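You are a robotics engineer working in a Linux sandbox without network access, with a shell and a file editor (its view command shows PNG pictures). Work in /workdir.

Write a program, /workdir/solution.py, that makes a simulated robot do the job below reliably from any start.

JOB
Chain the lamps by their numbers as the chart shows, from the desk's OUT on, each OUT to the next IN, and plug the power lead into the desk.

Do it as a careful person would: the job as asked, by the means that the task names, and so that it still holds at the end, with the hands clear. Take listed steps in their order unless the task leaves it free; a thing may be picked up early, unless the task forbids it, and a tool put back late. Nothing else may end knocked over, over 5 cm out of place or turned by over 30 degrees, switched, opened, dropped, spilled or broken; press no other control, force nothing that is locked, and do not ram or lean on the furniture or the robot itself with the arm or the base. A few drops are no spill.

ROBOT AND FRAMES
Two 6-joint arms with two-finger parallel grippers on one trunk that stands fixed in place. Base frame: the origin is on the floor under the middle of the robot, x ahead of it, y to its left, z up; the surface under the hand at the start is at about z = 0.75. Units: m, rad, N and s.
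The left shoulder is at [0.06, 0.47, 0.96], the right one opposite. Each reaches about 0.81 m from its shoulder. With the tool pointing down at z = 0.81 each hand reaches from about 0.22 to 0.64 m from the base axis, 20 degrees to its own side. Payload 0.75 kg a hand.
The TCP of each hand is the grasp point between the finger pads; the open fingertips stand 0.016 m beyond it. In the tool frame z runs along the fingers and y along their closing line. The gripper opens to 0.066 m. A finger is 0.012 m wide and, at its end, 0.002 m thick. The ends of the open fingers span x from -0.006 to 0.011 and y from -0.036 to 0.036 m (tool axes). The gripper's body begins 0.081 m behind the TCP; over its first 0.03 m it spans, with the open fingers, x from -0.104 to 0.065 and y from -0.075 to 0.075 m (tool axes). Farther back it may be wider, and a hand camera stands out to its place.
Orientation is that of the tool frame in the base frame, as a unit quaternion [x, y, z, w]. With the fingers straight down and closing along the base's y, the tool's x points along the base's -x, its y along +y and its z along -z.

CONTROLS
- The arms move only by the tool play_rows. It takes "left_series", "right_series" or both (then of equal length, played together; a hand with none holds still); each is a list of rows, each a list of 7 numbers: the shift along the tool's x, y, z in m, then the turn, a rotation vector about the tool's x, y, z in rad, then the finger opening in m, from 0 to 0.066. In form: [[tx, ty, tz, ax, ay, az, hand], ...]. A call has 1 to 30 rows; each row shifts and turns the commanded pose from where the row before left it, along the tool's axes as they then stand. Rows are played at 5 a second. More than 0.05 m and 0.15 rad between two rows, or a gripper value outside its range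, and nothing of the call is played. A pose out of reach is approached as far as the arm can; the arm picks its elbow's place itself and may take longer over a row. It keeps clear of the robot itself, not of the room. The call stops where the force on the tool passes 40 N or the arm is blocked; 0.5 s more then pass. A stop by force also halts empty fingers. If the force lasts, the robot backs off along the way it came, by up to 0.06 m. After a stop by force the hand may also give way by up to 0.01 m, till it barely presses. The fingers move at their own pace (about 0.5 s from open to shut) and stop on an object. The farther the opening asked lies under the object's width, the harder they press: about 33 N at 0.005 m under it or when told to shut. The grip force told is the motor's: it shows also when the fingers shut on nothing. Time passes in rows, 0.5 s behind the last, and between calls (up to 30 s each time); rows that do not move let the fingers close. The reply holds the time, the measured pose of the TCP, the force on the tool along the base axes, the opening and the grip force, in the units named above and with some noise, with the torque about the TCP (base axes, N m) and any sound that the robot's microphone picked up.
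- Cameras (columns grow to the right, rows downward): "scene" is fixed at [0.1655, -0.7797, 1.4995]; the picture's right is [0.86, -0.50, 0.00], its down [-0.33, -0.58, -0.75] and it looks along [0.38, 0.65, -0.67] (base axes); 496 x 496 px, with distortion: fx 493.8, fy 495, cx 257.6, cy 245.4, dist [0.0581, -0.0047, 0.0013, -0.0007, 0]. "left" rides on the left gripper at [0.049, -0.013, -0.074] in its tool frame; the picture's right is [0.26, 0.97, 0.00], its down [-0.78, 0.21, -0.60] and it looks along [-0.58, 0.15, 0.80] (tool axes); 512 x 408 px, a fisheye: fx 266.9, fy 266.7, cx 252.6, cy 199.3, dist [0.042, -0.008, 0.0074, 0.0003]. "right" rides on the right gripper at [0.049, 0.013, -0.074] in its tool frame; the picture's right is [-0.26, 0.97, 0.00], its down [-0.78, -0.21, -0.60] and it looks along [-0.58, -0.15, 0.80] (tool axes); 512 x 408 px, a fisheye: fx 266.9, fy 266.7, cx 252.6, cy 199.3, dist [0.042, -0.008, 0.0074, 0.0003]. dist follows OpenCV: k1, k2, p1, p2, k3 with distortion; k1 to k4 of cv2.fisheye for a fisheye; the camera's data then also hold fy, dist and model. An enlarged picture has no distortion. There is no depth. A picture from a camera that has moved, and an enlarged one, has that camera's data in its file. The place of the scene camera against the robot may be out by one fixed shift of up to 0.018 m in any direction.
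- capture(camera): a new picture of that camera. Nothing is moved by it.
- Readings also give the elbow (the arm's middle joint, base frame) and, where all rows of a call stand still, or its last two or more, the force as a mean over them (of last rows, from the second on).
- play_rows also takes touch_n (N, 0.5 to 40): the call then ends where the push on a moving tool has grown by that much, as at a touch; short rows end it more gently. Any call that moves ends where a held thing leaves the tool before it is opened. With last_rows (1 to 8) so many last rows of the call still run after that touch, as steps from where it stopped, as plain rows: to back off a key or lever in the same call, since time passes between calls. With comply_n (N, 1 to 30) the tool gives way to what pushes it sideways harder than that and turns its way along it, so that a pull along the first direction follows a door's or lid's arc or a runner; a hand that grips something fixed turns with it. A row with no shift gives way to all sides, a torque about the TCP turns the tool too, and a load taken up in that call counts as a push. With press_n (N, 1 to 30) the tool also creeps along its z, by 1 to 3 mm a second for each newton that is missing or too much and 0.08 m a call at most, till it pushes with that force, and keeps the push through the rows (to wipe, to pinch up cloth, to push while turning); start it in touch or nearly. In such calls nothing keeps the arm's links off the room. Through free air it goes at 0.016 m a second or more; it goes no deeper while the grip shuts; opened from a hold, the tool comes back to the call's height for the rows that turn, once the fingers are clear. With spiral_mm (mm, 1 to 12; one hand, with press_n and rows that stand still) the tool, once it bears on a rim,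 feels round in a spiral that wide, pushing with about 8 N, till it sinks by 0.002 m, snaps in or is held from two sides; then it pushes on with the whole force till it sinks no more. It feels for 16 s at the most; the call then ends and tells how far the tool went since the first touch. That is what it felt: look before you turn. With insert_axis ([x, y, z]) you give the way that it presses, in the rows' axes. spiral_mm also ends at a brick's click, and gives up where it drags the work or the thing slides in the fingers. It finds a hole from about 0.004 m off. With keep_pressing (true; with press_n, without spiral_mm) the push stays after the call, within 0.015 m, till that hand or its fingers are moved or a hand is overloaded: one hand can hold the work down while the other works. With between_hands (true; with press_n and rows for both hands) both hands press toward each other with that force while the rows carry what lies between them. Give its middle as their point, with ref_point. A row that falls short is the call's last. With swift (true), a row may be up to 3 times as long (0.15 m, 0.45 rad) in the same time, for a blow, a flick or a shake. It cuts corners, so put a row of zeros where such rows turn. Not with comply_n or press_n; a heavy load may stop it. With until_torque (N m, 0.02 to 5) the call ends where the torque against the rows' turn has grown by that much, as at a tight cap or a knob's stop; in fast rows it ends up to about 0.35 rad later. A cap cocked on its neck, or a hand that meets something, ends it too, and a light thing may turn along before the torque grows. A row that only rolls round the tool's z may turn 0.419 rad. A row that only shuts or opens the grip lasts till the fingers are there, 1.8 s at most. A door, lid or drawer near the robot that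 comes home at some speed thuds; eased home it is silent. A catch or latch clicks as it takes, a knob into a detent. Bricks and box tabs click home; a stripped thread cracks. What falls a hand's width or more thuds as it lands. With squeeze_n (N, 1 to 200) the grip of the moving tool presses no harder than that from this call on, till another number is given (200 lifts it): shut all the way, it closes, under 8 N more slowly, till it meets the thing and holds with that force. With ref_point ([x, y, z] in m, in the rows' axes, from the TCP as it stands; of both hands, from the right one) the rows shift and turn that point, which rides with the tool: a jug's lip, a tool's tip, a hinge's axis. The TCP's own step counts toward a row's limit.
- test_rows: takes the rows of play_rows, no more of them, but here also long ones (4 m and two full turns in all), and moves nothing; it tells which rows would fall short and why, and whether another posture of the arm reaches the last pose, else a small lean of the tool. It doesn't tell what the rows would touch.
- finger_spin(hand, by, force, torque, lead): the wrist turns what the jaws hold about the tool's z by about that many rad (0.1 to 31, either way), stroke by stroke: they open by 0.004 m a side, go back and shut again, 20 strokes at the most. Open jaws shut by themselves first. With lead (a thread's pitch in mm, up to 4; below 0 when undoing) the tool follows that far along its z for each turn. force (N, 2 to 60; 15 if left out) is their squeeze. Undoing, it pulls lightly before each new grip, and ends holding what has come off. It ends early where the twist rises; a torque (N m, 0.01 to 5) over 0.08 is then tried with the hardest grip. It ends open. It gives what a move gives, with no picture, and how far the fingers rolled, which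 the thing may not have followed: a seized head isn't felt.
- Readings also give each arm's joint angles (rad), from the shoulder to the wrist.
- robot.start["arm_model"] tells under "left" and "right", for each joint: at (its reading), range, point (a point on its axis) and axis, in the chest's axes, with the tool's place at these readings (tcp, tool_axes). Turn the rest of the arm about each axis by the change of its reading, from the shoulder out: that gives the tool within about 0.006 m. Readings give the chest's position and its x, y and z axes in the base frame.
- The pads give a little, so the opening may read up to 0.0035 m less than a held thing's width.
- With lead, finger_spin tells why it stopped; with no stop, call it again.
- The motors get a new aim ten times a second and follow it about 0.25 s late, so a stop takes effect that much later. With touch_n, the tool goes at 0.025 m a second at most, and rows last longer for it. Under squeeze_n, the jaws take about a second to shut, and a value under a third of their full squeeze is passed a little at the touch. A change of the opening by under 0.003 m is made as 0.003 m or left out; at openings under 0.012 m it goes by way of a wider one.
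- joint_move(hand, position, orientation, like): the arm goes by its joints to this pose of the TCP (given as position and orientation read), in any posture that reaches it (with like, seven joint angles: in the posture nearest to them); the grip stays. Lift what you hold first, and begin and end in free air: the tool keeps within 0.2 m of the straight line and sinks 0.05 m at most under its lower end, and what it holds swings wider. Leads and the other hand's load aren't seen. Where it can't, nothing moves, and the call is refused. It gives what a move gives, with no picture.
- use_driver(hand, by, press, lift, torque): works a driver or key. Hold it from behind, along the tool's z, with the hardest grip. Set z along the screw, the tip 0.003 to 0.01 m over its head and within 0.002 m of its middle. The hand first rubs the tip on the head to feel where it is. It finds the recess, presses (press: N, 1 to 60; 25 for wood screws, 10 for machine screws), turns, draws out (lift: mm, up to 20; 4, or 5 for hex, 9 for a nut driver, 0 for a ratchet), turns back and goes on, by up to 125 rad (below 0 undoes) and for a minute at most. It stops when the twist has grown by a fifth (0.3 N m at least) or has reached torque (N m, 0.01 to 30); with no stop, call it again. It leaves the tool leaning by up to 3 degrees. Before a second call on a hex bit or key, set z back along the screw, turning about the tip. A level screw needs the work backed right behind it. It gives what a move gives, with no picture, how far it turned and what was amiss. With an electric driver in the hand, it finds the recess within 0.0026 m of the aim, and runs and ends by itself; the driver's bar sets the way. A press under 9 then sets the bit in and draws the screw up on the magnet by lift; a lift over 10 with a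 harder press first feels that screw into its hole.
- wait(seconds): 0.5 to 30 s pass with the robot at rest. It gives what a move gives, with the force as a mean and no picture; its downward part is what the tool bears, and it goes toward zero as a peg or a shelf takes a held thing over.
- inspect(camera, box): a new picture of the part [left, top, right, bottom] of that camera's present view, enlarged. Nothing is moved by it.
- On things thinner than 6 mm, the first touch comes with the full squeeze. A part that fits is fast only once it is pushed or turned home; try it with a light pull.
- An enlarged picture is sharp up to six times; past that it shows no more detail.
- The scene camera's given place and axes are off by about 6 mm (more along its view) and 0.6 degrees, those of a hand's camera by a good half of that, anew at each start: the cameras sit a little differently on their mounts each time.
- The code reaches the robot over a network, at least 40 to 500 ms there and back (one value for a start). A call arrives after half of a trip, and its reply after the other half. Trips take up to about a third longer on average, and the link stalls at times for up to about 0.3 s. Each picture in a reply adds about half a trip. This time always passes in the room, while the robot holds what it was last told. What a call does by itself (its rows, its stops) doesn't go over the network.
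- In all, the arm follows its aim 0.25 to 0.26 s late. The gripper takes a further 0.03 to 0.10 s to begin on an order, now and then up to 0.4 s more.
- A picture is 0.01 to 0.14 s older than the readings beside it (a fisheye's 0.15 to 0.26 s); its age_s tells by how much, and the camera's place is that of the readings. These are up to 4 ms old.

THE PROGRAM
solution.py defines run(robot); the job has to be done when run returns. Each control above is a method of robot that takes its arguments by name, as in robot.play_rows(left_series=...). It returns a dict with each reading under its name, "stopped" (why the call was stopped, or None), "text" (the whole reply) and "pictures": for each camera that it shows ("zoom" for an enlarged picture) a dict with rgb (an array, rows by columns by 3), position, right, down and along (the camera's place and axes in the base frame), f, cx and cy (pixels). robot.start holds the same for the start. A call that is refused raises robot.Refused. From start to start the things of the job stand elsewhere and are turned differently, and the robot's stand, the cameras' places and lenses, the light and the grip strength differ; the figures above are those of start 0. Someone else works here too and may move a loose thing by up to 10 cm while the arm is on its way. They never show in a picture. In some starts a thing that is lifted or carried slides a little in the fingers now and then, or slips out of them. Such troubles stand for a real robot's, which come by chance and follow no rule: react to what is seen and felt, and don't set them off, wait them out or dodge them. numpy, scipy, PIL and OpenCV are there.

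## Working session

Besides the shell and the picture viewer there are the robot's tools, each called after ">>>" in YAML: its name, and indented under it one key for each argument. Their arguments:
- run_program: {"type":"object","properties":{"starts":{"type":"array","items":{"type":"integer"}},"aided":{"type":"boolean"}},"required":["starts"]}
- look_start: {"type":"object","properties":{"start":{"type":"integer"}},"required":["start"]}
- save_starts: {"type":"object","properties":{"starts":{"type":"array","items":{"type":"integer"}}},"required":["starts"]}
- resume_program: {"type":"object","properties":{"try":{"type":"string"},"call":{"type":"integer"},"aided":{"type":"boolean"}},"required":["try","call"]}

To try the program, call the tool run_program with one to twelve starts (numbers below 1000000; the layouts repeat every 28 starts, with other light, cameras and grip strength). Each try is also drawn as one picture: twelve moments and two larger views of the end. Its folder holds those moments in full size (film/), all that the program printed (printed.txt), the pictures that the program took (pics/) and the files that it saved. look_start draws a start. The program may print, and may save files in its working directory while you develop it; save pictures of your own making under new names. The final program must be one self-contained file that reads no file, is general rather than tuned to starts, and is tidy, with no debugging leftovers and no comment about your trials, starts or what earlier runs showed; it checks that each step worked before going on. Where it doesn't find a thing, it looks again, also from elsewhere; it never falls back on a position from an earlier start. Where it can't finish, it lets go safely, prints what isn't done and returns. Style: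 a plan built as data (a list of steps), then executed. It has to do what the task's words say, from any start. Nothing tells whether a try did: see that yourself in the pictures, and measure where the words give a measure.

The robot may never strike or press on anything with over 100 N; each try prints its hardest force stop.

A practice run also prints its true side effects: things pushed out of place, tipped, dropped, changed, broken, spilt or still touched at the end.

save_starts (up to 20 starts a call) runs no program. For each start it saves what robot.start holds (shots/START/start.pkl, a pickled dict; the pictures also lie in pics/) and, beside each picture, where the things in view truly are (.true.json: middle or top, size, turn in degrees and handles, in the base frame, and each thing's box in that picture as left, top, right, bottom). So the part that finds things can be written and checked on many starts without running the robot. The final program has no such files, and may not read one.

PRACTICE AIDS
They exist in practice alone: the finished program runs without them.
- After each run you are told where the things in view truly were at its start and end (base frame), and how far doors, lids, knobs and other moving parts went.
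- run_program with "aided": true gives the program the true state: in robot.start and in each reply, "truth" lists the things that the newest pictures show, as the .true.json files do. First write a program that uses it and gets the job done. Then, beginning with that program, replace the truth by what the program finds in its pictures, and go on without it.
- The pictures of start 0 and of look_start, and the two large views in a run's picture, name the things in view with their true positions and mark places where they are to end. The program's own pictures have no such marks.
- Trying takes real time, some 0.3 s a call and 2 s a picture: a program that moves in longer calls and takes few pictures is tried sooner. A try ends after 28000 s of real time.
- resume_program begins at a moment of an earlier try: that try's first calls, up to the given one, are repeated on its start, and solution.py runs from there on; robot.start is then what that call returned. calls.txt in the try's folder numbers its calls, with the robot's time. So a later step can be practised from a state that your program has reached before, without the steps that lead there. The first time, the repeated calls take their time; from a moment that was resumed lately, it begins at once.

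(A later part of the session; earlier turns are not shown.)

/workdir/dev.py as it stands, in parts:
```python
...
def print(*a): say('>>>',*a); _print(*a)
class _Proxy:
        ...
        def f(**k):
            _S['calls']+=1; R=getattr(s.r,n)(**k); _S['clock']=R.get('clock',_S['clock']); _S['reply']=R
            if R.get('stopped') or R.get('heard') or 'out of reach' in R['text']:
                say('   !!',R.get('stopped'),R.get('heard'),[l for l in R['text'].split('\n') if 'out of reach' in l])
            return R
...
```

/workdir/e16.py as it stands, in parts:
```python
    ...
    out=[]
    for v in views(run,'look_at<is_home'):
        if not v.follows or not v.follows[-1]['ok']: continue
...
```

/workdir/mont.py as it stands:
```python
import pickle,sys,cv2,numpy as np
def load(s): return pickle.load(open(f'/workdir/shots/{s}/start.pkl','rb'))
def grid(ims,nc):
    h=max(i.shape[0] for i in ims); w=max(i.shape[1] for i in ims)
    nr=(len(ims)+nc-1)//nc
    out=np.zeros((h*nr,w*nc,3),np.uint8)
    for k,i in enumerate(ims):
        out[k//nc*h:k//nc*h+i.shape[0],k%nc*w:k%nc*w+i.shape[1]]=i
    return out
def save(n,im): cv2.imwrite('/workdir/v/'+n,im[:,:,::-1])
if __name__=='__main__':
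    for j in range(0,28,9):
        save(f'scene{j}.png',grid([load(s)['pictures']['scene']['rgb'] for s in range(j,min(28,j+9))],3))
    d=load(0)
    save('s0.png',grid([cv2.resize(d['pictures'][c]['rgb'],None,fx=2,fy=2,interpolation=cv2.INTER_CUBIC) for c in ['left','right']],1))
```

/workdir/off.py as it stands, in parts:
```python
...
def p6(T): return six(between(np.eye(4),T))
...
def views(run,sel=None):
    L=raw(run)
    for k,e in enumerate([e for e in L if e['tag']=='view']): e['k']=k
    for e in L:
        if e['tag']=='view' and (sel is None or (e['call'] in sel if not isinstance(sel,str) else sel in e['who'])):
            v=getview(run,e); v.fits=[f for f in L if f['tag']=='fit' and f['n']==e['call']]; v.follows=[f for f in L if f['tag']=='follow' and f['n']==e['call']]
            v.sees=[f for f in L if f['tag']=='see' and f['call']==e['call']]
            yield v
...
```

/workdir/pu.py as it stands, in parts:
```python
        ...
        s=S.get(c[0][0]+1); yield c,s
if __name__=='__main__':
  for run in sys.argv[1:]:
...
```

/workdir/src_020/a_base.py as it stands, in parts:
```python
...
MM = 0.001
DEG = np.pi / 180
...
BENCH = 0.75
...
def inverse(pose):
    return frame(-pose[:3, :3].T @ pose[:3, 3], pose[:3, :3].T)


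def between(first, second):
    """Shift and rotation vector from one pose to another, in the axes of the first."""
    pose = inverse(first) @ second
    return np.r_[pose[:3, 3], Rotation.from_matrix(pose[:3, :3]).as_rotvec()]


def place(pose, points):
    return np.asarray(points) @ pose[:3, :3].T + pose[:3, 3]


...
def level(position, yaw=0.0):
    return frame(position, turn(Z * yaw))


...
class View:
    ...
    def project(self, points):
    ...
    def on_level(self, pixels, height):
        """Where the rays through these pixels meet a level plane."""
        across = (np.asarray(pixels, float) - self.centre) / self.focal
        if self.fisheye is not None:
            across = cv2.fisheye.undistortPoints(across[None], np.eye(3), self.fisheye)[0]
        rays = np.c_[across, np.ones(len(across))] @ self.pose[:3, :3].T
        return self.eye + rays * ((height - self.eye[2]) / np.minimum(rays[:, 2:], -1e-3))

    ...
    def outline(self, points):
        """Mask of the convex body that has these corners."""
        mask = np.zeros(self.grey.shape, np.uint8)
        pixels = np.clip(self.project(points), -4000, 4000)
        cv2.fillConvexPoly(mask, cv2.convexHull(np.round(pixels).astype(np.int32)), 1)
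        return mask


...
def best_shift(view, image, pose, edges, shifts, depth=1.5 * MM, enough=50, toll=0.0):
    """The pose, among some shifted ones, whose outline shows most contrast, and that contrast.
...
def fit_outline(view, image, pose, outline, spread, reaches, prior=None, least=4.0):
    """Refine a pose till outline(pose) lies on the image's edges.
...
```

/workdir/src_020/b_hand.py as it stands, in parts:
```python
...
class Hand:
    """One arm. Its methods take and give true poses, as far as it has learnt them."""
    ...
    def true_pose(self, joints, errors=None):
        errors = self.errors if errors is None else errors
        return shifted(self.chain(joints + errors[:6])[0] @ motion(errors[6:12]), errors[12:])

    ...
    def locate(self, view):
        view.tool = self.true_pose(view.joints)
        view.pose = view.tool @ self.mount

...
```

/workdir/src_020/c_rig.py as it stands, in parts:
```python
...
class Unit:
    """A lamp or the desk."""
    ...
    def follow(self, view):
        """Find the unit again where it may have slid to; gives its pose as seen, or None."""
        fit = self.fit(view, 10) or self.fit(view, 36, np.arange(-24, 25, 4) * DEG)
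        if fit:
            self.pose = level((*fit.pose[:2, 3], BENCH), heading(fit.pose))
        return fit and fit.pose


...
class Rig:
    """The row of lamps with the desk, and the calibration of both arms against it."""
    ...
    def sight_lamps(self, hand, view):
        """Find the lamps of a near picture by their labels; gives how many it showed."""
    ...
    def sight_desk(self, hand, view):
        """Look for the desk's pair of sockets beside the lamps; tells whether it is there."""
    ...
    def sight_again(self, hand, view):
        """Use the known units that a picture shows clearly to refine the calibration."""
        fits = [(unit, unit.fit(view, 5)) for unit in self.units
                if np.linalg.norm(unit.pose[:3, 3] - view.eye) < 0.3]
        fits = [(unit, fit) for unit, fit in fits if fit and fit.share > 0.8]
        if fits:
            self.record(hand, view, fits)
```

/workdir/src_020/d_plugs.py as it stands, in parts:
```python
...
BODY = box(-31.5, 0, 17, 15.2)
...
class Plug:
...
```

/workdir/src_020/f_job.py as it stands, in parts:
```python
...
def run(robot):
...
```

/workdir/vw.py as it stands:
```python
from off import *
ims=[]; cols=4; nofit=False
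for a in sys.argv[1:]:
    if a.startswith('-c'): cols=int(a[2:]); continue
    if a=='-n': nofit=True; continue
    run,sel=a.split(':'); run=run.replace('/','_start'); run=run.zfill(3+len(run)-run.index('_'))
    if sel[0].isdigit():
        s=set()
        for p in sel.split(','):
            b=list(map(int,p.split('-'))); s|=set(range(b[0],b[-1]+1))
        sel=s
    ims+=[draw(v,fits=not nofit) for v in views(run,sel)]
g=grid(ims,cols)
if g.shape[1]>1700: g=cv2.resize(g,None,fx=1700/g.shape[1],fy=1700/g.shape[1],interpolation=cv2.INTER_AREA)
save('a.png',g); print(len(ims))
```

View /workdir/v/a.png

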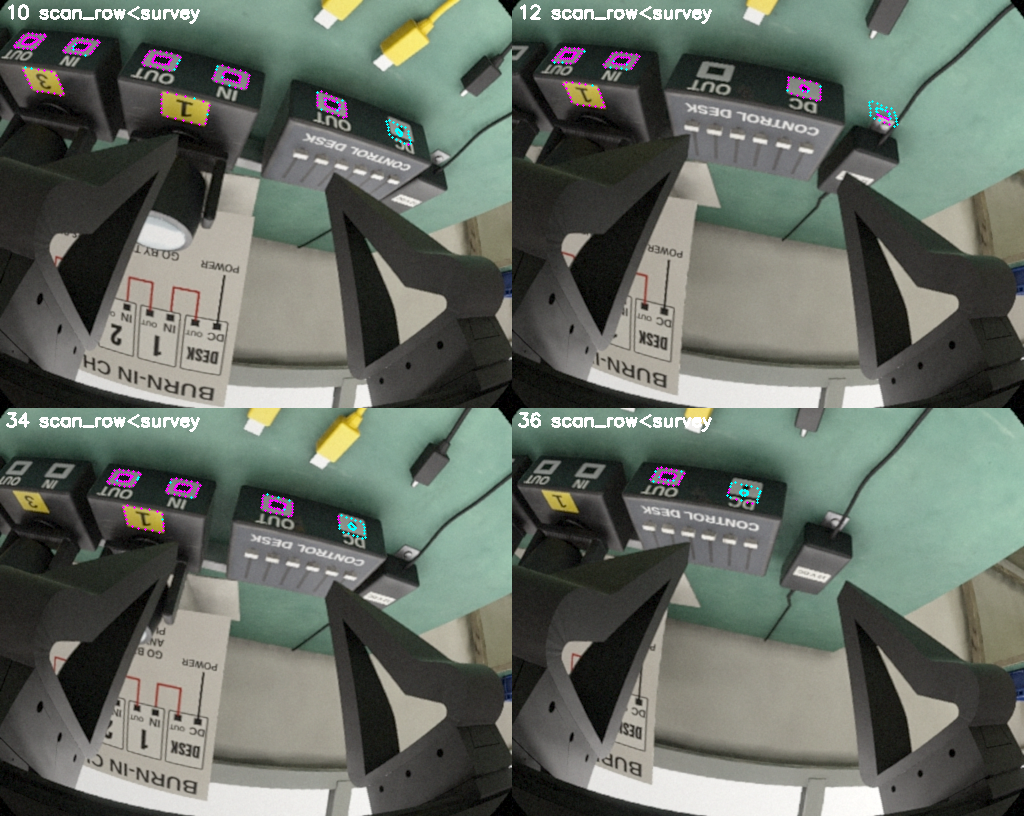

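```bash
cd /workdir && cat > e21.py <<'E'
from off import *
for v in views('021_start15',{10,12,34,36,52}):
    res=[]
    for yaw in np.arange(-12,13,3)*DEG:
        desk=Unit(None,True,1)
        shifts=np.array(list(product(np.arange(-25,40,1.5)*MM,np.arange(.19,.3,1.5*MM),[0])))
        pose,sc=best_shift(v,v.grey,level((.449,0,BENCH),yaw),desk.outline()[::2],shifts)
        res.append((sc,pose))
    sc,pose=max(res,key=lambda r:r[0])
    fit=fit_outline(v,v.grey,pose,desk.outline,[4*MM]*3+[1.5*DEG]*3,(2,1.5,1,1))
    print(v.n,np.round([r[0] for r in res],2),p6(fit.pose),fit.share)
E
python3 e21.py; grep -h gaps runs/02[01]_*/trace.txt | cut -c12-230; head -60 runs/021_start16/trace.txt | cut -c1-170; python3 vw.py 21/16:40-90 -c5
```

```text
10 [0.4  0.59 0.51 0.45 1.   0.92 0.45 0.54 0.59]  440.1  237.6  750.8 |  -0.2  -0.0   0.9 0.96
12 [0.59 0.51 0.57 0.62 0.53 0.95 0.89 0.49 0.64]  441.7  240.3  751.1 |  -0.1   0.1   4.0 0.96
34 [0.4  0.44 0.53 0.56 0.49 0.99 0.99 0.53 0.53]  436.7  244.8  750.7 |  -0.5   0.1   4.0 0.8666666666666667
36 [0.37 0.54 0.76 0.64 0.49 0.99 0.97 0.5  0.6 ]  438.9  243.8  749.6 |  -0.5   0.6   4.0 0.8666666666666667
52 [0.36 0.38 0.58 0.59 0.47 0.88 0.86 0.51 0.56]  438.3  243.0  751.7 |  -0.5   0.3   4.0 0.96
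gaps [(555, 286, -0.1, True), (554, 146, -0.1, True), (543, 17, 1.2, False), (554, -109, 0.1, True), (554, -237, -0.0, True), (544, -369, -2.4, False)]
gaps [(500, 132, 0.3, True), (500, -6, -0.6, True), (500, -132, -0.1, True), (499, -260, -0.4, True), (498, -387, -0.2, True), (497, -514, -0.8, True)]
gaps [(448, 144, 0.1, False), (454, 2, 0.4, True), (454, -126, 0.4, True), (455, -254, 0.3, True), (456, -381, 0.3, True), (444, -513, 2.3, False)]
gaps [(535, 294, -2.4, False), (543, 149, 0.1, True), (544, 21, 0.2, True), (542, -104, -1.7, True), (544, -234, 0.2, True), (544, -361, -0.0, True)]
gaps [(547, 196, 1.5, False), (561, 51, -0.1, True), (555, -88, -1.4, True), (553, -217, -1.2, True), (550, -346, -1.5, True), (533, -470, -3.1, False)]
gaps [(552, 142, 0.2, True), (553, 2, 0.2, True), (532, -128, 0.6, False), (554, -253, 0.2, True), (555, -381, 0.3, True), (546, -513, -5.5, False)]
gaps [(549, 248, -3.4, False), (554, 99, -0.1, True), (552, -26, -0.1, True), (550, -155, -0.7, True), (551, -282, 0.0, True), (542, -419, -5.8, False)]
gaps [(554, 190, -0.1, True), (554, 49, 0.1, True), (554, -79, 0.3, True), (555, -207, 0.2, True), (556, -335, -0.0, True), (533, -468, 0.3, False)]
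gaps [(506, 289, -0.2, True), (504, 149, 0.0, True), (504, 21, -0.0, True), (504, -107, -0.0, True), (504, -235, -0.0, True), (504, -363, -0.1, True)]
gaps [(485, 300, 2.3, False), (491, 154, 1.0, True), (493, 25, 0.6, True), (479, -102, 1.1, False), (497, -232, 0.9, True), (500, -359, 0.6, True)]
gaps [(546, 197, 3.7, False), (552, 51, 0.1, True), (553, -77, 0.2, True), (553, -205, 0.2, True), (553, -333, 0.2, True), (549, -468, -4.3, False)]
gaps [(510, 236, -1.5, False), (508, 95, -1.4, False), (504, -32, -1.4, False), (489, -157, -1.9, False), (504, -288, -1.0, True), (503, -415, -0.9, True)]
gaps [(554, 198, 0.5, True), (558, 57, 0.5, True), (559, -71, 0.7, True), (561, -199, 0.7, True), (545, -328, 1.2, False), (565, -455, 0.2, True)]
gaps [(503, 187, -0.2, True), (502, 47, -0.2, True), (502, -80, -0.0, True), (502, -208, -0.1, True), (501, -335, -0.1, True), (501, -463, -0.1, True)]
gaps [(505, 135, -0.2, True), (504, -4, -0.3, True), (504, -132, -0.3, True), (503, -260, -0.3, True), (503, -388, -0.3, True), (491, -522, 2.4, False)]
gaps [(552, 95, 1.0, True), (555, -45, 0.8, True), (556, -173, 0.8, True), (558, -301, 0.8, True), (560, -430, 0.7, True), (554, -564, -2.0, False)]
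gaps [(453, 188, -0.3, True), (452, 47, -0.2, True), (452, -80, -0.1, True), (447, -210, 0.4, False), (452, -336, -0.1, True), (451, -463, -0.0, True)]
   4     6 fingers True   -0.1   -0.1    0.4 |   0.0  -0.1  -0.0
   8    10 lamps 3 3 [435.8  41.5 891.8]
  10    11 lamps 2 3 [454.3 142.6 887.2]
  12    13 lamps 0 3 [440.  249.3 891.4]
  14    14 lamps 1 3 [433.4 356.5 894.2]
  16    16 lamps 0 3 [438.  467.8 885.8]
  19    20 fingers True    4.5    2.8   -5.4 |  -0.0   0.0   0.1
  21    22 lamps 2 3 [435.6 -29.4 892.7]
  23    23 lamps 2 3 [ 434.1 -136.3  893.7]
  25    24 lamps 2 4 [ 433.2 -252.7  891.4]
  27    26 lamps 2 5 [ 437.9 -358.8  891.3]
  29    27 lamps 1 5 [ 436.3 -465.4  892.4]
  31    29 lamps 0 5 [ 432.7 -574.6  883. ]
  34    34 lamps 1 5 [393.2  83.5 900.6]
  36    35 lamps 1 5 [404.  188.1 902.6]
  38    37 lamps 0 5 [398.4 298.9 902.6]
  40    38 lamps 0 5 [398.1 408.7 901. ]
  43    42 lamps 1 5 [388.7 -84.2 901.1]
  45    44 lamps 1 5 [ 396.8 -190.4  904.5]
  47    45 lamps 1 5 [ 395.5 -299.7  903.1]
  49    47 lamps 0 5 [ 396.8 -407.2  899.6]
  49    47 False  491.3  154.2  750.0 |   0.0   0.0   1.0 [1.74 1.08 0.98 0.62 0.8 ] [ 45.41 156.65]
  49    47 False  493.1   24.8  750.0 |   0.0   0.0   0.6 [0.61 0.82 1.02 0.56 0.78] [24.4  97.01]
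  49    47 False  478.6 -101.6  750.0 |   0.0   0.0   1.1 [0.97 1.64 1.26 0.61 0.84] [ 43.07 146.79]
  49    47 False  497.1 -231.8  750.0 |   0.0   0.0   0.9 [0.44 0.41 0.54 0.97 0.43] [21.47 77.12]
  49    47 False  499.6 -359.0  750.0 |   0.0   0.0   0.6 [0.42 0.48 0.72 0.43 0.95] [20.86 75.52]
  49    47 True  484.6  300.2  750.0 |   0.0   0.0   2.3 [0. 0. 0. 0. 0.] [0. 0.]
  62    59 gaps [(485, 300, 2.3, False), (491, 154, 1.0, True), (493, 25, 0.6, True), (479, -102, 1.1, False), (497, -232, 0.9, True), (500, -359, 0.6, True)]
  64    61    over yel(396,248,-1,0.96) yel(399,302,-1,0.90)
  66    63    over yel(396,241,-2,0.83) yel(399,298,-3,0.78)
  66    63    over red(460,80,1,1.00) red(459,135,1,0.89)
  69    68    over red(458,119,0,0.97) red(459,64,0,0.92)
  69    68    over blu(387,-149,-9,0.99)
  69    68    over whi(413,-65,35,0.87) whi(385,-23,34,0.83)
  71    70    over ora(366,-300,25,0.84) ora(400,-348,27,0.51)
  71    70    over blu(379,-208,-7,0.99) blu(386,-152,-10,0.99)
  71    70    over whi(410,-68,36,0.88) whi(382,-27,34,0.87)
  73    73    over ora(369,-303,28,0.92) ora(395,-352,28,0.89)
  73    73    over blu(382,-212,-8,1.00)
  73    73 plan the desk's OUT 265 yel(399,302,-1,0.90)
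  73    73 plan lamp 1's IN 182 yel(396,248,-1,0.96)
  73    73 plan lamp 1's OUT 126 red(458,119,0,0.97)
  73    73 plan lamp 2's IN -74 red(460,80,1,1.00)
  73    73 plan lamp 2's OUT -130 whi(410,-68,36,0.88)
  73    73 plan lamp 3's IN 53 whi(382,-27,34,0.87)
  73    73 plan lamp 3's OUT -3 blu(386,-152,-10,0.99)
  73    73 plan lamp 4's IN -204 blu(382,-212,-8,1.00)
  73    73 plan lamp 4's OUT -260 ora(369,-303,28,0.92)
  73    73 plan lamp 5's IN -331 ora(395,-352,28,0.89)
  79    80   slide 2    1.4   -0.1   -0.1 |   0.4   0.9  -0.2 [475.3 300.  792.6] F [-8.4  3.2  1.3]
  80    81   slide 5    1.9    0.3    0.2 |   0.2   0.9  -0.2 [475.5 300.4 792.2] F [-12.1   2.9   3.2]
  81    82   slide 8   -0.0    1.6    0.4 |  -0.1   0.6  -0.3 [477.4 301.7 792.9] F [-10.5   2.9   3.4]
  82    83   slide 11   -2.2    1.8   -0.8 |   0.2   0.3   0.1 [480.9 301.9 794.8] F [-13.9   2.3   3.5]
  83    84   slide 13   -3.2    3.8   -1.1 |   0.2   0.4   0.3 [485.2 304.1 795.6] F [-16.7   2.9   3.8]
  84    85   slide 15    2.1    4.1    0.5 |  -0.2   0.9   0.6 [485.4 304.4 791.9] F [-23.    4.    3.5]
  85    86   slide 17    2.0    2.9    0.7 |  -0.1   0.9   0.5 [485.8 303.1 791.7] F [-23.9   2.6   4.2]
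  89    89 SLID  488.3  289.9  750.0 |   0.0   0.0   0.2 True
  91    91    over yel(398,300,-2,0.88) yel(396,244,-2,0.52)
  91    91    over red(458,86,3,1.00) red(457,140,1,0.86)
  91    91    over bla(403,375,5,0.90)
17
```

View /workdir/v/a.png

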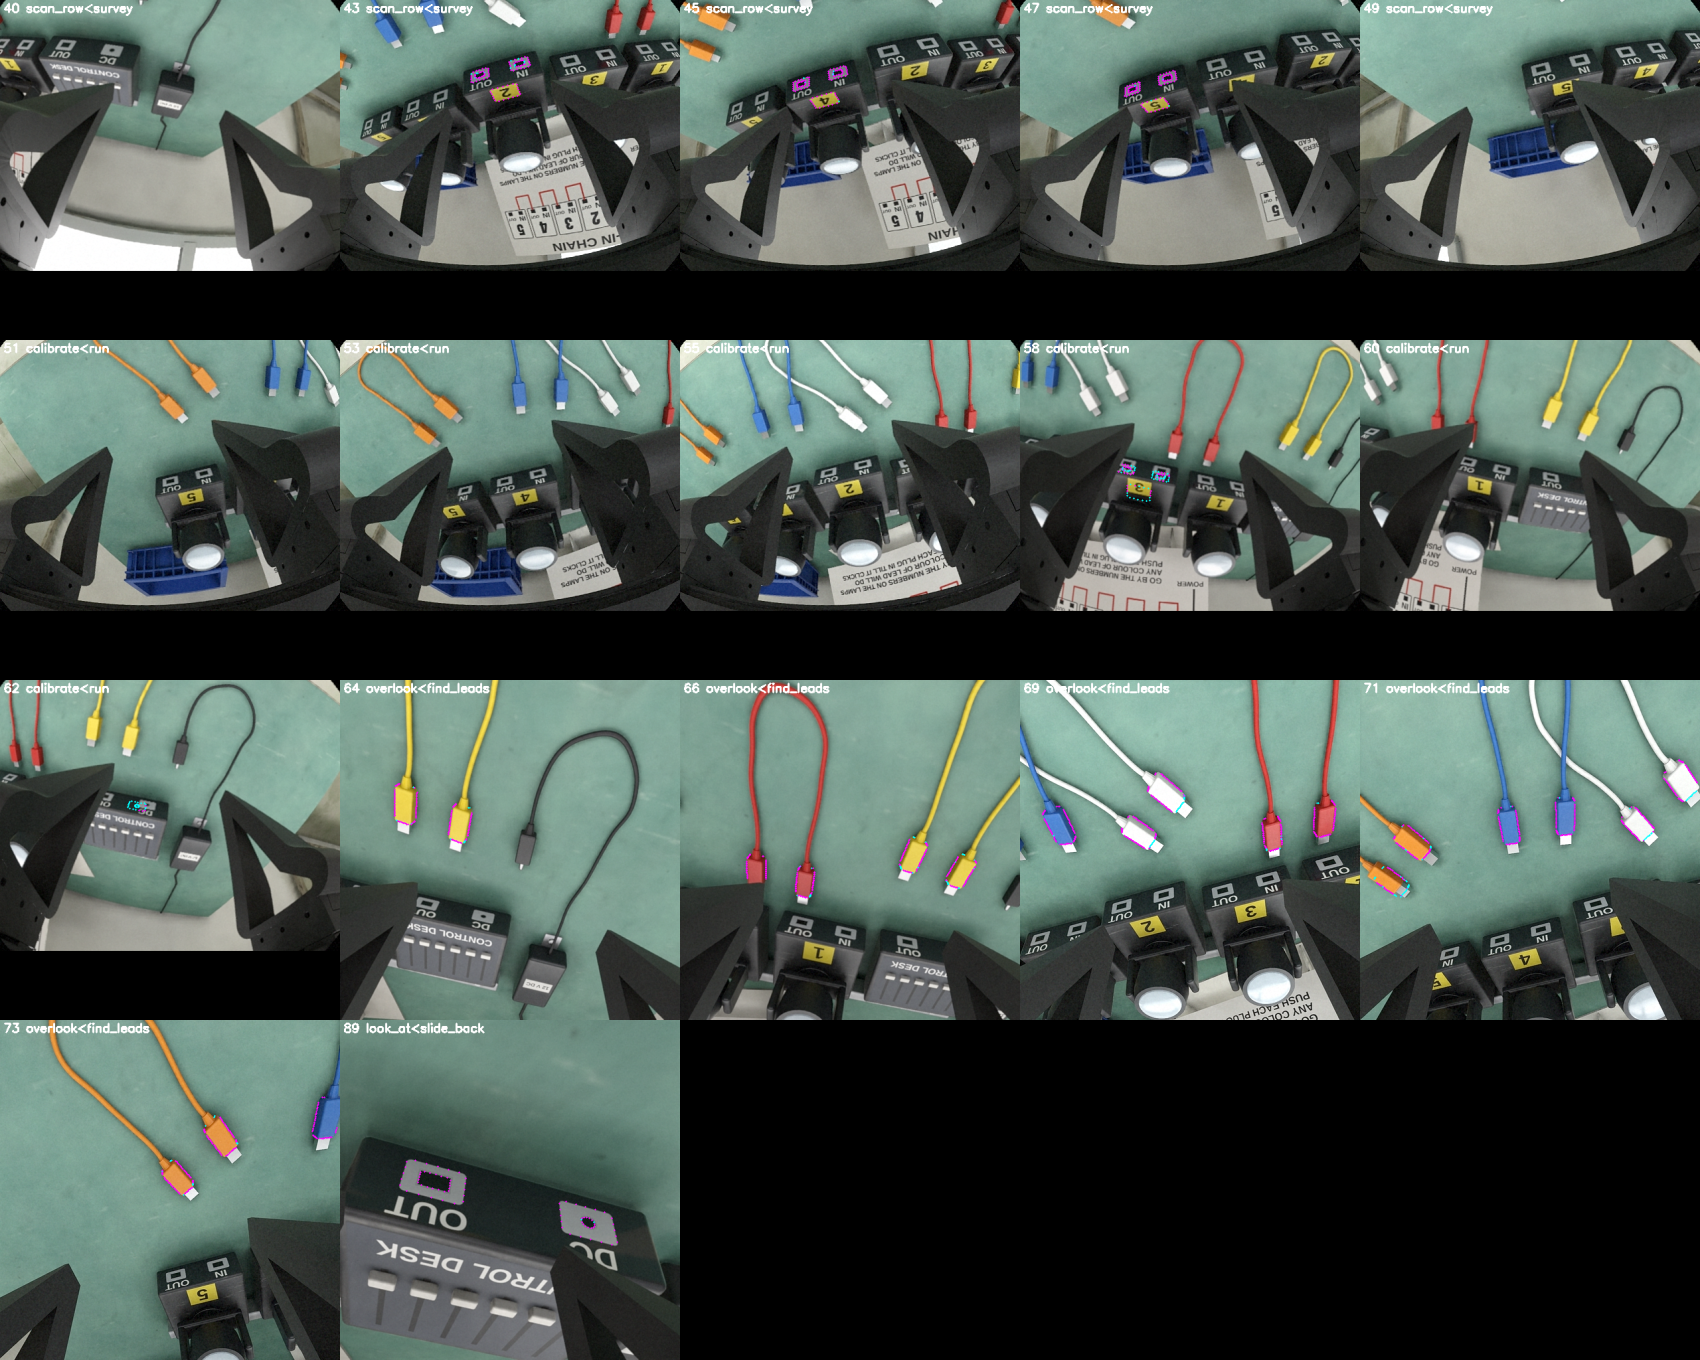

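```bash
cd /workdir && cat > e22.py <<'E'
from off import *
for v in views('021_start16',set(range(1,110))):
    print(v.n,v.who,v.hand,'tool',p6(v.tool),'joints',v.joints,[(p6(f['pose']),int(f['agree'].sum()),int(f['vis'].sum())) for f in v.fits[-1:]],len(v.fits))
E
python3 e22.py; sed -n 60,90p runs/021_start16/trace.txt | cut -c1-170; python3 vw.py 21/16:4-38,91-110 -c5
```

```text
4 find_fingers<find_fingers left tool  272.3  159.9  950.7 |   0.1 179.7  -0.3 joints [ 0.97  0.11  1.8  -0.    1.22  0.97] [(' 272.1  160.1  951.1 |   0.0 179.7  -0.2', 38, 44)] 1
6 find_row<scan_row left tool  359.8  120.4 1019.7 |   0.1 149.9   0.2 joints [ 1.05  0.16  1.59 -0.5   1.16  1.2 ] [] 0
8 scan_row<survey left tool  438.7   30.5  888.6 |   0.1 150.2   0.1 joints [ 1.    0.68  1.2  -0.51  1.02  1.22] [(' 492.4 -121.7  757.1 |  -3.5  -0.9   1.5', 94, 100)] 9
10 scan_row<survey left tool  439.1  139.2  890.0 |  -0.6 150.3   0.2 joints [ 0.87  0.42  1.68 -0.57  0.73  1.26] [(' 537.9  271.2  750.2 |  -0.1  -0.1   0.5', 19, 75)] 7
12 scan_row<survey left tool  440.0  249.3  891.4 |  -0.6 149.9  -0.4 joints [ 0.69  0.16  2.07 -0.59  0.5   1.15] [(' 495.3  312.0  752.9 |   0.6   0.1   0.6', 41, 75)] 1
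14 scan_row<survey left tool  437.5  357.6  891.3 |  -0.3 149.9  -1.0 joints [ 0.4  -0.01  2.3  -0.49  0.3   0.83] [(' 488.9  376.9  748.8 |   0.1   0.3   0.3', 36, 75)] 4
16 scan_row<survey left tool  438.0  467.8  885.8 |  -0.2 160.4  -1.3 joints [ 0.01  0.02  2.22  0.09  0.46 -0.06] [(' 482.4  383.6  749.2 |  -0.1   0.2   1.2', 24, 75)] 1
19 find_fingers<find_fingers right tool  268.9 -162.1  950.0 |  -0.3 179.7   0.4 joints [ 0.98  0.1   1.82 -0.    1.22  0.97] [(' 268.7 -166.7  943.9 |  -0.4 179.8   0.2', 35, 44)] 1
21 scan_row<survey right tool  434.4  -31.4  889.9 |  -0.2 150.0   0.0 joints [ 1.01  0.67  1.23 -0.52  1.02  1.24] [(' 498.2  153.0  747.7 |   0.2  -0.2   2.4', 91, 100)] 6
23 scan_row<survey right tool  436.6 -142.7  892.1 |   0.3 149.8   0.2 joints [ 0.87  0.39  1.72 -0.58  0.77  1.25] [(' 500.1 -239.8  752.1 |  -0.7  -0.0   0.2', 44, 75)] 7
25 scan_row<survey right tool  437.3 -250.9  892.4 |   0.5 150.0   0.9 joints [ 0.65  0.15  2.09 -0.59  0.52  1.1 ] [(' 499.9 -368.7  751.4 |  -0.3   0.2  -0.4', 45, 75)] 7
27 scan_row<survey right tool  435.9 -359.0  891.4 |   0.2 149.7   0.9 joints [ 0.36  0.01  2.3  -0.51  0.34  0.8 ] [(' 504.8 -460.0  750.0 |  -0.0   0.0   0.0', 6, 75)] 7
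29 scan_row<survey right tool  434.6 -464.7  891.8 |   0.2 149.7   1.5 joints [-0.   -0.07  2.39 -0.03  0.24  0.04] [(' 484.5 -583.6  749.9 |  -0.2   0.1   0.0', 10, 75)] 4
31 scan_row<survey right tool  432.7 -574.6  883.0 |   0.1 150.3   2.0 joints [-0.41  0.    2.33  0.6   0.34 -0.9 ] [(' 466.4 -692.3  748.5 |   0.3  -0.1   1.2', 21, 75)] 1
34 scan_row<survey left tool  399.4   78.8  901.0 |   0.2 150.1   0.3 joints [ 1.    0.47  1.55 -0.54  0.87  1.32] [(' 495.1  150.1  755.4 |  -0.0  -1.2   0.9', 93, 100)] 3
36 scan_row<survey left tool  399.6  192.1  902.5 |   0.0 149.9  -0.1 joints [ 0.85  0.21  1.95 -0.61  0.65  1.29] [(' 484.5  299.9  752.4 |  -0.3  -0.2   2.1', 66, 75)] 4
38 scan_row<survey left tool  398.4  298.9  902.6 |  -0.4 149.8  -0.9 joints [ 0.62 -0.01  2.26 -0.62  0.47  1.15] [] 0
40 scan_row<survey left tool  398.1  408.7  901.0 |  -0.2 149.8  -0.9 joints [ 0.24 -0.16  2.44 -0.34  0.29  0.58] [] 0
43 scan_row<survey right tool  393.5  -81.5  900.9 |  -0.2 150.1  -0.2 joints [ 1.    0.44  1.6  -0.55  0.88  1.29] [(' 483.2  -93.5  750.9 |  -0.7  -0.7   1.1', 86, 100)] 3
45 scan_row<survey right tool  395.7 -190.5  904.6 |   0.2 149.8   0.5 joints [ 0.84  0.18  1.99 -0.6   0.67  1.24] [(' 495.5 -234.0  752.1 |  -0.7  -0.3   0.5', 94, 100)] 3
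47 scan_row<survey right tool  395.5 -299.6  903.2 |   0.3 149.9   0.8 joints [ 0.6  -0.03  2.28 -0.59  0.49  1.07] [(' 498.8 -359.0  750.9 |  -0.2   0.5   1.1', 96, 100)] 3
49 scan_row<survey right tool  396.8 -407.2  899.6 |  -0.0 149.7   1.1 joints [ 0.23 -0.17  2.46 -0.34  0.31  0.53] [] 0
51 calibrate<run right tool  365.5 -365.2  917.8 |   0.5 -179.9  -0.9 joints [ 0.3  -0.02  2.1   0.05  1.01  0.26] [] 0
53 calibrate<run right tool  364.6 -224.1  920.4 |  -0.5 180.0   0.5 joints [0.65 0.19 1.82 0.04 1.09 0.62] [] 0
55 calibrate<run right tool  366.1  -77.8  920.9 |  -0.3 179.8   0.1 joints [0.88 0.53 1.27 0.03 1.3  0.85] [] 0
58 calibrate<run left tool  367.9   67.0  919.0 |   0.4 180.0   0.6 joints [0.9  0.59 1.17 0.03 1.31 0.91] [(' 494.6   28.4  749.7 |   0.6   0.5   0.1', 41, 95)] 1
60 calibrate<run left tool  368.3  210.7  921.3 |   0.5 -180.0   0.7 joints [0.68 0.23 1.74 0.04 1.09 0.7 ] [] 0
62 calibrate<run left tool  367.9  354.2  921.8 |  -0.0 179.8  -0.7 joints [ 0.34 -0.    2.05  0.05  1.01  0.35] [(' 480.8  297.9  750.2 |  -0.0   0.0   2.4', 4, 35)] 1
64 overlook<find_leads left tool  323.2  354.7 1004.8 |  -0.0 171.1  -1.5 joints [ 0.45 -0.32  2.1  -0.02  1.14  0.48] [(' 396.3  248.0  759.3 |   5.0   0.9  -1.6', 68, 71)] 2
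66 overlook<find_leads left tool  325.2  174.6  999.0 |   0.3 171.9   0.1 joints [ 0.88  0.09  1.67 -0.09  1.22  0.92] [(' 460.1   80.6  758.1 |   3.2   0.3   1.8', 48, 48)] 4
69 overlook<find_leads right tool  322.8   -4.3  999.8 |  -0.2 161.8   0.0 joints [ 1.13  0.55  1.   -0.27  1.42  1.11] [(' 413.8  -65.1  758.6 |  -0.9   0.1  35.5', 60, 69)] 7
71 overlook<find_leads right tool  323.0 -186.3 1001.9 |  -0.2 171.5   0.9 joints [ 0.85  0.04  1.74 -0.08  1.22  0.85] [(' 410.9  -68.4  757.8 |   1.0   0.7  36.5', 64, 73)] 8
73 overlook<find_leads right tool  321.4 -368.4 1001.7 |  -0.1 171.5   1.4 joints [ 0.39 -0.35  2.15 -0.01  1.15  0.37] [(' 382.8 -212.4  758.1 |  -0.1   0.2  -8.9', 46, 46)] 3
89 look_at<slide_back left tool  470.7  263.0  832.8 |   0.4 162.0  -0.7 joints [ 0.52  0.4   1.86 -0.25  0.55  0.74] [(' 488.3  289.9  747.8 |   0.8   2.1   0.2', 73, 75)] 1
91 overlook<connect left tool  328.4  255.9 1002.5 |   0.1 171.7  -1.2 joints [ 0.71 -0.11  1.89 -0.06  1.16  0.75] [(' 398.5  300.1  758.8 |  -3.8   0.5  -2.8', 63, 72)] 7
93 overlook<find_plug left tool  327.0  278.0 1002.3 |   0.2 171.6  -0.8 joints [ 0.67 -0.16  1.95 -0.06  1.15  0.71] [(' 399.8  305.3  758.5 |  -3.7   0.6  -2.8', 63, 72)] 2
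95 take<pick_up left tool  368.9  302.1  801.8 |   4.2 162.2  -1.4 joints [ 0.57  0.23  2.31 -0.47  0.29  1.  ] [(' 385.8  287.9  753.6 |  -4.3   0.5  -8.6', 10, 71)] 2
100 overlook<connect left tool  328.5  256.5 1000.7 |  -0.1 171.7  -0.9 joints [ 0.71 -0.11  1.9  -0.06  1.16  0.76] [(' 398.2  297.8  759.2 |  -6.0   0.0  -3.1', 56, 72)] 6
102 overlook<find_plug left tool  320.0  272.8 1001.2 |  -0.1 171.8  -0.6 joints [ 0.69 -0.16  1.96 -0.06  1.16  0.74] [(' 398.0  304.0  758.4 |  -3.3   0.5  -3.0', 64, 72)] 2
104 take<pick_up left tool  369.5  303.8  801.8 | -26.8 160.0   3.6 joints [ 0.63  0.27  2.24 -0.56  0.46  1.49] [(' 397.0  305.1  759.3 |  -3.3   0.5  -3.0', 0, 70)] 2
109 overlook<connect left tool  328.4  256.3 1001.6 |  -0.0 171.6  -1.2 joints [ 0.71 -0.11  1.9  -0.06  1.16  0.76] [(' 398.5  295.8  759.3 |  -6.2  -0.2  -3.8', 59, 72)] 6
  91    91    over bla(403,375,5,0.90)
  91    91    over yel(398,300,-2,0.88) yel(396,244,-2,0.52)
  93    93    over yel(396,250,-1,0.92) yel(399,305,-2,0.88)
  95    95    follow failed yellow  385.8  287.9  753.6 |  -4.3   0.5  -8.6 q 0.14 c 0.56
  95    95 pick left tilt 18 skew 0 along -17  yel(385,287,-8,0.14) gap 34.0 the yellow plug isn't where it was seen
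  95    95 >>> the desk's OUT: the yellow plug isn't where it was seen
 100   100    over yel(398,297,-3,0.78) yel(396,241,-2,0.53)
 100   100    over red(457,135,2,0.99)
 100   100    over bla(403,373,4,0.92)
 100   100    over yel(398,297,-3,0.78) yel(396,241,-2,0.53)
 102   102    over yel(394,249,-1,0.90) yel(398,304,-3,0.89)
 104   104    follow failed yellow  397.0  305.1  759.3 |  -3.3   0.5  -3.0 q 0.00 c 0.00
 104   104 pick left tilt 18 skew 22 along -17  yel(397,305,-3,0.00) gap 34.0 the yellow plug isn't where it was seen
 104   104 >>> the desk's OUT: the yellow plug isn't where it was seen
 109   109    over yel(398,295,-3,0.82) yel(395,239,-2,0.53)
 109   109    over red(456,132,1,0.94)
 109   109    over bla(404,371,3,0.89)
 109   109    over yel(398,295,-3,0.82) yel(395,239,-2,0.53)
 111   110    over yel(396,250,-1,0.90) yel(399,305,-2,0.88)
 113   113    follow failed yellow  397.8  292.7  756.3 |  -3.3   0.7  -5.0 q 0.10 c 0.39
 113   113 pick left tilt 18 skew 0 along -17  yel(397,292,-5,0.10) gap 34.0 the yellow plug isn't where it was seen
 113   113 >>> the desk's OUT: the yellow plug isn't where it was seen
 118   118    over yel(398,298,-3,0.81) yel(396,242,-2,0.53)
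 118   118    over red(457,135,2,0.99)
 118   118    over bla(403,373,3,0.92)
 118   118    over yel(398,298,-3,0.81) yel(396,242,-2,0.53)
 120   120    over yel(396,247,-1,0.92) yel(399,302,-2,0.88)
 122   122    follow failed yellow  402.3  295.5  755.7 |  -2.9   2.8  -3.6 q 0.04 c 0.27
 122   122 pick left tilt 18 skew 0 along -24 SNUG yel(402,295,-3,0.04) gap 25.4 the yellow plug isn't where it was seen
 122   122 >>> the desk's OUT: the yellow plug isn't where it was seen
 127   127    over yel(399,298,-3,0.79) yel(397,242,-2,0.53)
24
```

View /workdir/v/a.png

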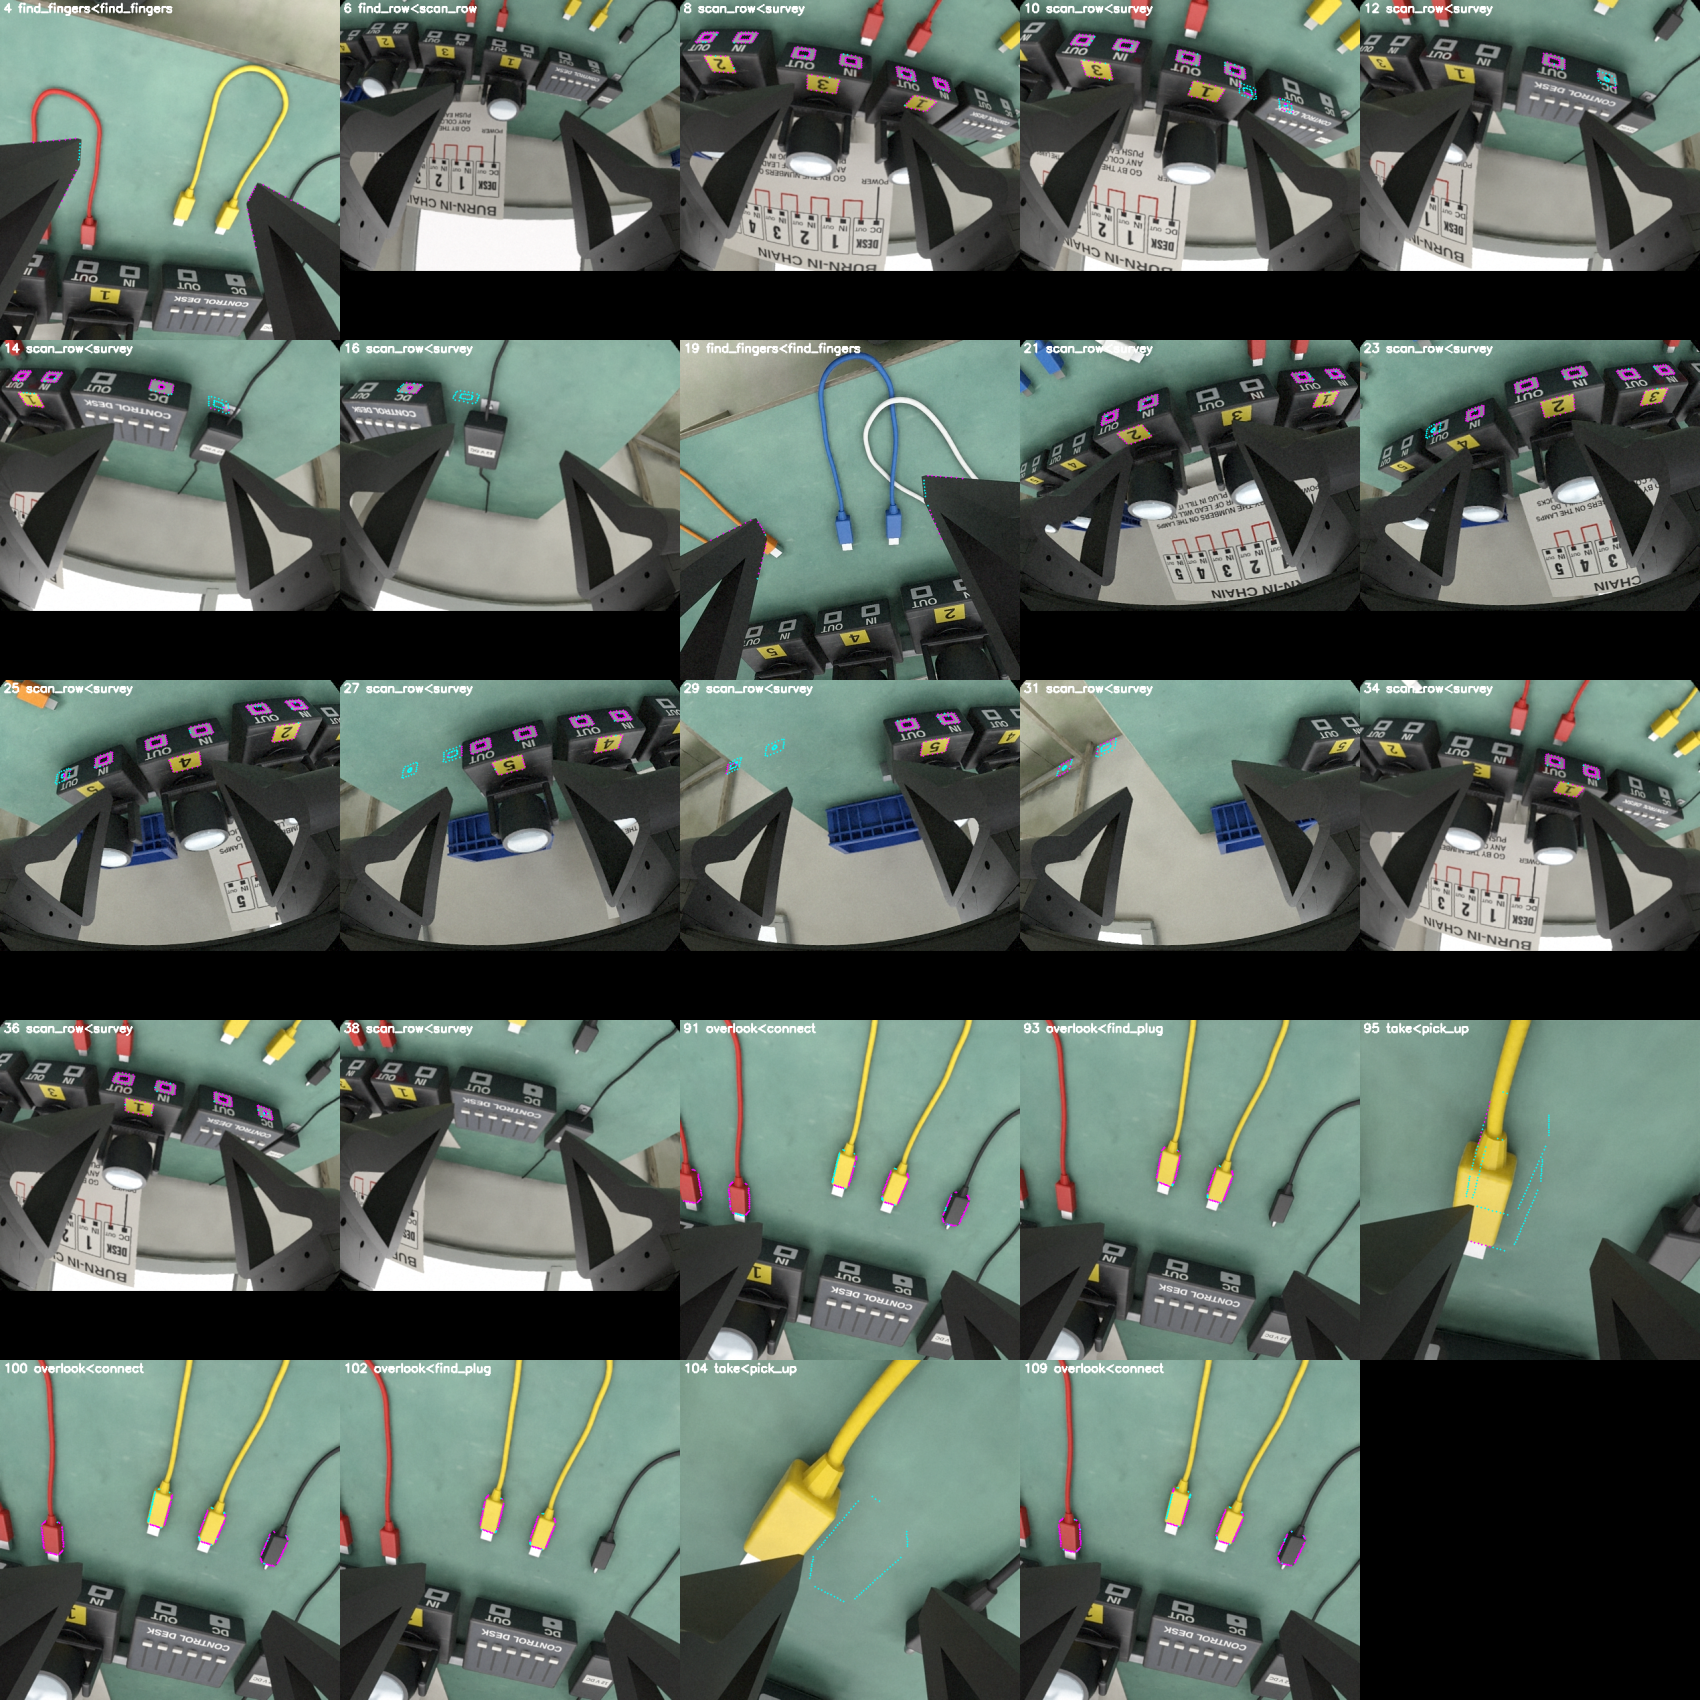

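```bash
cd /workdir && cat > cal.py <<'E'
from off import *
import types
def replay(run,verbose=False):
    s=int(run.split('start')[1])
    start=pickle.load(open(f'shots/{s%28}/start.pkl','rb'))
    robot=types.SimpleNamespace(start=start)
    hands={n:Hand(robot,n) for n in('left','right')}
    rig=Rig(list(hands.values()))
    V=list(views(run)); n=0
    for v in V:
        if v.who.startswith('scan_row') or v.who.startswith('calibrate'):
            h=hands[v.hand]; h.mount=inverse(v.tool)@v.pose
            old=v.pose,v.tool
            h.locate(v)
            if v.who.startswith('scan_row'):
                k=rig.sight_lamps(h,v)
                if rig.lamps and not rig.desk: rig.sight_desk(h,v)
                if hasattr(rig,'sight_desk_again'): pass
            else:
                m=len(rig.sightings); rig.sight_again(h,v)
                if len(rig.sightings)>m: n+=len(rig.sightings[-1][2])
    # evaluate
    D=[];Zs=[];U=[]
    for i,v in enumerate(V):
        if v.who.startswith('take<pick') and not V[i-1].who.startswith('take') and v.follows:
            f=v.follows[0]; h=hands[v.hand]
            if not f['ok']:
                p=Plug(f['colour'],f['pose']); 
                if not p.follow(v,30): continue
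                f=dict(f,pose=p.pose)
            new=h.true_pose(v.joints)@h.mount@inverse(v.pose)@f['pose']
            mid=place(new,BODY.mean(0)); oldmid=place(f['pose'],BODY.mean(0))
            best=None
            for w in V[max(0,i-3):i]:
                if not w.who.startswith('overlook'): continue
                for g in w.fits:
                    m=place(g['pose'],BODY.mean(0)); d=np.linalg.norm(m-oldmid)
                    if g['agree'].sum()>.7*g['vis'].sum() and d<.03 and (best is None or d<best[0]): best=(d,w,m)
            if best:
                d,w,m=best; px=w.project(m); w2=copy(w); hands[w.hand].locate(w2)
                m2=w2.on_level([px],BENCH+BODY[1,2])[0]
                D.append(np.linalg.norm((m2-mid)[:2])); Zs.append(mid[2]-BENCH-BODY[1,2])
    for v in V:
        if v.who.startswith('look_at<is_home') and v.fits:
            g=v.fits[-2] if len(v.fits)>1 else v.fits[-1]
            if abs(g['pose'][2,3]-BENCH)<.01 and g['agree'].sum()>.7*g['vis'].sum():
                h=hands[v.hand]; new=h.true_pose(v.joints)@h.mount@inverse(v.pose)@g['pose']
                U.append(between(level((*new[:2,3],BENCH)),new)[2:])
    U=np.array(U) if U else np.zeros((1,4))
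    D=np.array(D or [0])*1e3; Zs=np.array(Zs or [0])*1e3
    print(run,'units',len(rig.units),'cal fits %2d'%n,'| over-vs-near mean %.1f max %.1f'%(D.mean(),D.max()),'| z mean %.1f rms %.1f max %.1f'%(Zs.mean(),np.sqrt((Zs**2).mean()),abs(Zs).max()),'| unit z,r,p,y rms',np.sqrt((U**2).mean(0))*[1e3,1/DEG,1/DEG,1/DEG],flush=True)
    if verbose:
        for u in sorted(rig.units,key=lambda u:-u.pose[1,3]): print(p6(u.pose))
    return rig
if __name__=='__main__':
    for r in sys.argv[1:]: replay(os.path.basename(r))
E
time python3 cal.py runs/020_* runs/021_*
```

```text
020_start10 units 6 cal fits  4 | over-vs-near mean 2.5 max 7.8 | z mean 0.8 rms 1.4 max 3.2 | unit z,r,p,y rms [0.72 0.16 0.31 0.21]
020_start11 units 6 cal fits  5 | over-vs-near mean 7.7 max 12.4 | z mean -0.0 rms 1.7 max 3.5 | unit z,r,p,y rms [1.87 0.49 0.58 0.52]
020_start5 units 6 cal fits  6 | over-vs-near mean 1.6 max 4.1 | z mean 0.8 rms 1.7 max 3.6 | unit z,r,p,y rms [0.25 0.15 0.26 0.38]
020_start7 units 6 cal fits  6 | over-vs-near mean 2.9 max 5.1 | z mean 1.1 rms 1.9 max 5.0 | unit z,r,p,y rms [0.51 0.16 0.35 0.54]
020_start8 units 6 cal fits  2 | over-vs-near mean 3.4 max 8.2 | z mean -0.7 rms 1.6 max 2.5 | unit z,r,p,y rms [0.92 0.26 0.36 0.76]
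020_start9 units 6 cal fits  1 | over-vs-near mean 3.8 max 9.6 | z mean 0.7 rms 1.6 max 3.3 | unit z,r,p,y rms [1.12 0.3  0.58 0.52]
021_start12 units 6 cal fits  2 | over-vs-near mean 3.3 max 7.7 | z mean 0.0 rms 0.9 max 1.7 | unit z,r,p,y rms [0.7  0.2  0.45 0.38]
021_start13 units 6 cal fits  1 | over-vs-near mean 5.1 max 9.8 | z mean -0.8 rms 1.3 max 2.9 | unit z,r,p,y rms [0.69 0.29 0.5  0.44]
021_start14 units 6 cal fits  6 | over-vs-near mean 2.4 max 9.0 | z mean 0.1 rms 1.1 max 2.0 | unit z,r,p,y rms [0.33 0.15 0.35 0.32]
021_start15 units 5 cal fits  0 | over-vs-near mean 0.0 max 0.0 | z mean 0.0 rms 0.0 max 0.0 | unit z,r,p,y rms [0. 0. 0. 0.]
021_start16 units 6 cal fits  0 | over-vs-near mean 18.6 max 25.6 | z mean -2.9 rms 3.2 max 5.3 | unit z,r,p,y rms [0.59 0.84 1.16 0.05]
021_start17 units 6 cal fits  6 | over-vs-near mean 0.9 max 2.0 | z mean 0.4 rms 1.2 max 2.4 | unit z,r,p,y rms [0.44 0.16 0.24 0.23]
021_start18 units 6 cal fits  1 | over-vs-near mean 6.1 max 15.6 | z mean 0.4 rms 1.4 max 2.3 | unit z,r,p,y rms [0.46 0.32 0.87 1.13]
021_start19 units 6 cal fits  5 | over-vs-near mean 2.6 max 4.6 | z mean -0.1 rms 1.2 max 3.2 | unit z,r,p,y rms [0.57 0.2  0.24 0.66]
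021_start20 units 6 cal fits  6 | over-vs-near mean 1.7 max 9.5 | z mean 0.3 rms 1.2 max 2.3 | unit z,r,p,y rms [0.64 0.21 0.27 0.25]
021_start21 units 6 cal fits  4 | over-vs-near mean 2.8 max 5.5 | z mean 0.2 rms 0.7 max 1.2 | unit z,r,p,y rms [0.95 0.09 0.18 0.47]
021_start22 units 6 cal fits  6 | over-vs-near mean 4.0 max 7.6 | z mean -0.2 rms 1.1 max 2.1 | unit z,r,p,y rms [0.66 0.13 0.3  0.72]
021_start23 units 6 cal fits  5 | over-vs-near mean 1.8 max 8.3 | z mean 0.7 rms 1.5 max 3.5 | unit z,r,p,y rms [0.31 0.14 0.37 0.23]
real	1m13.210s
user	1m8.965s
sys	0m3.896s
```

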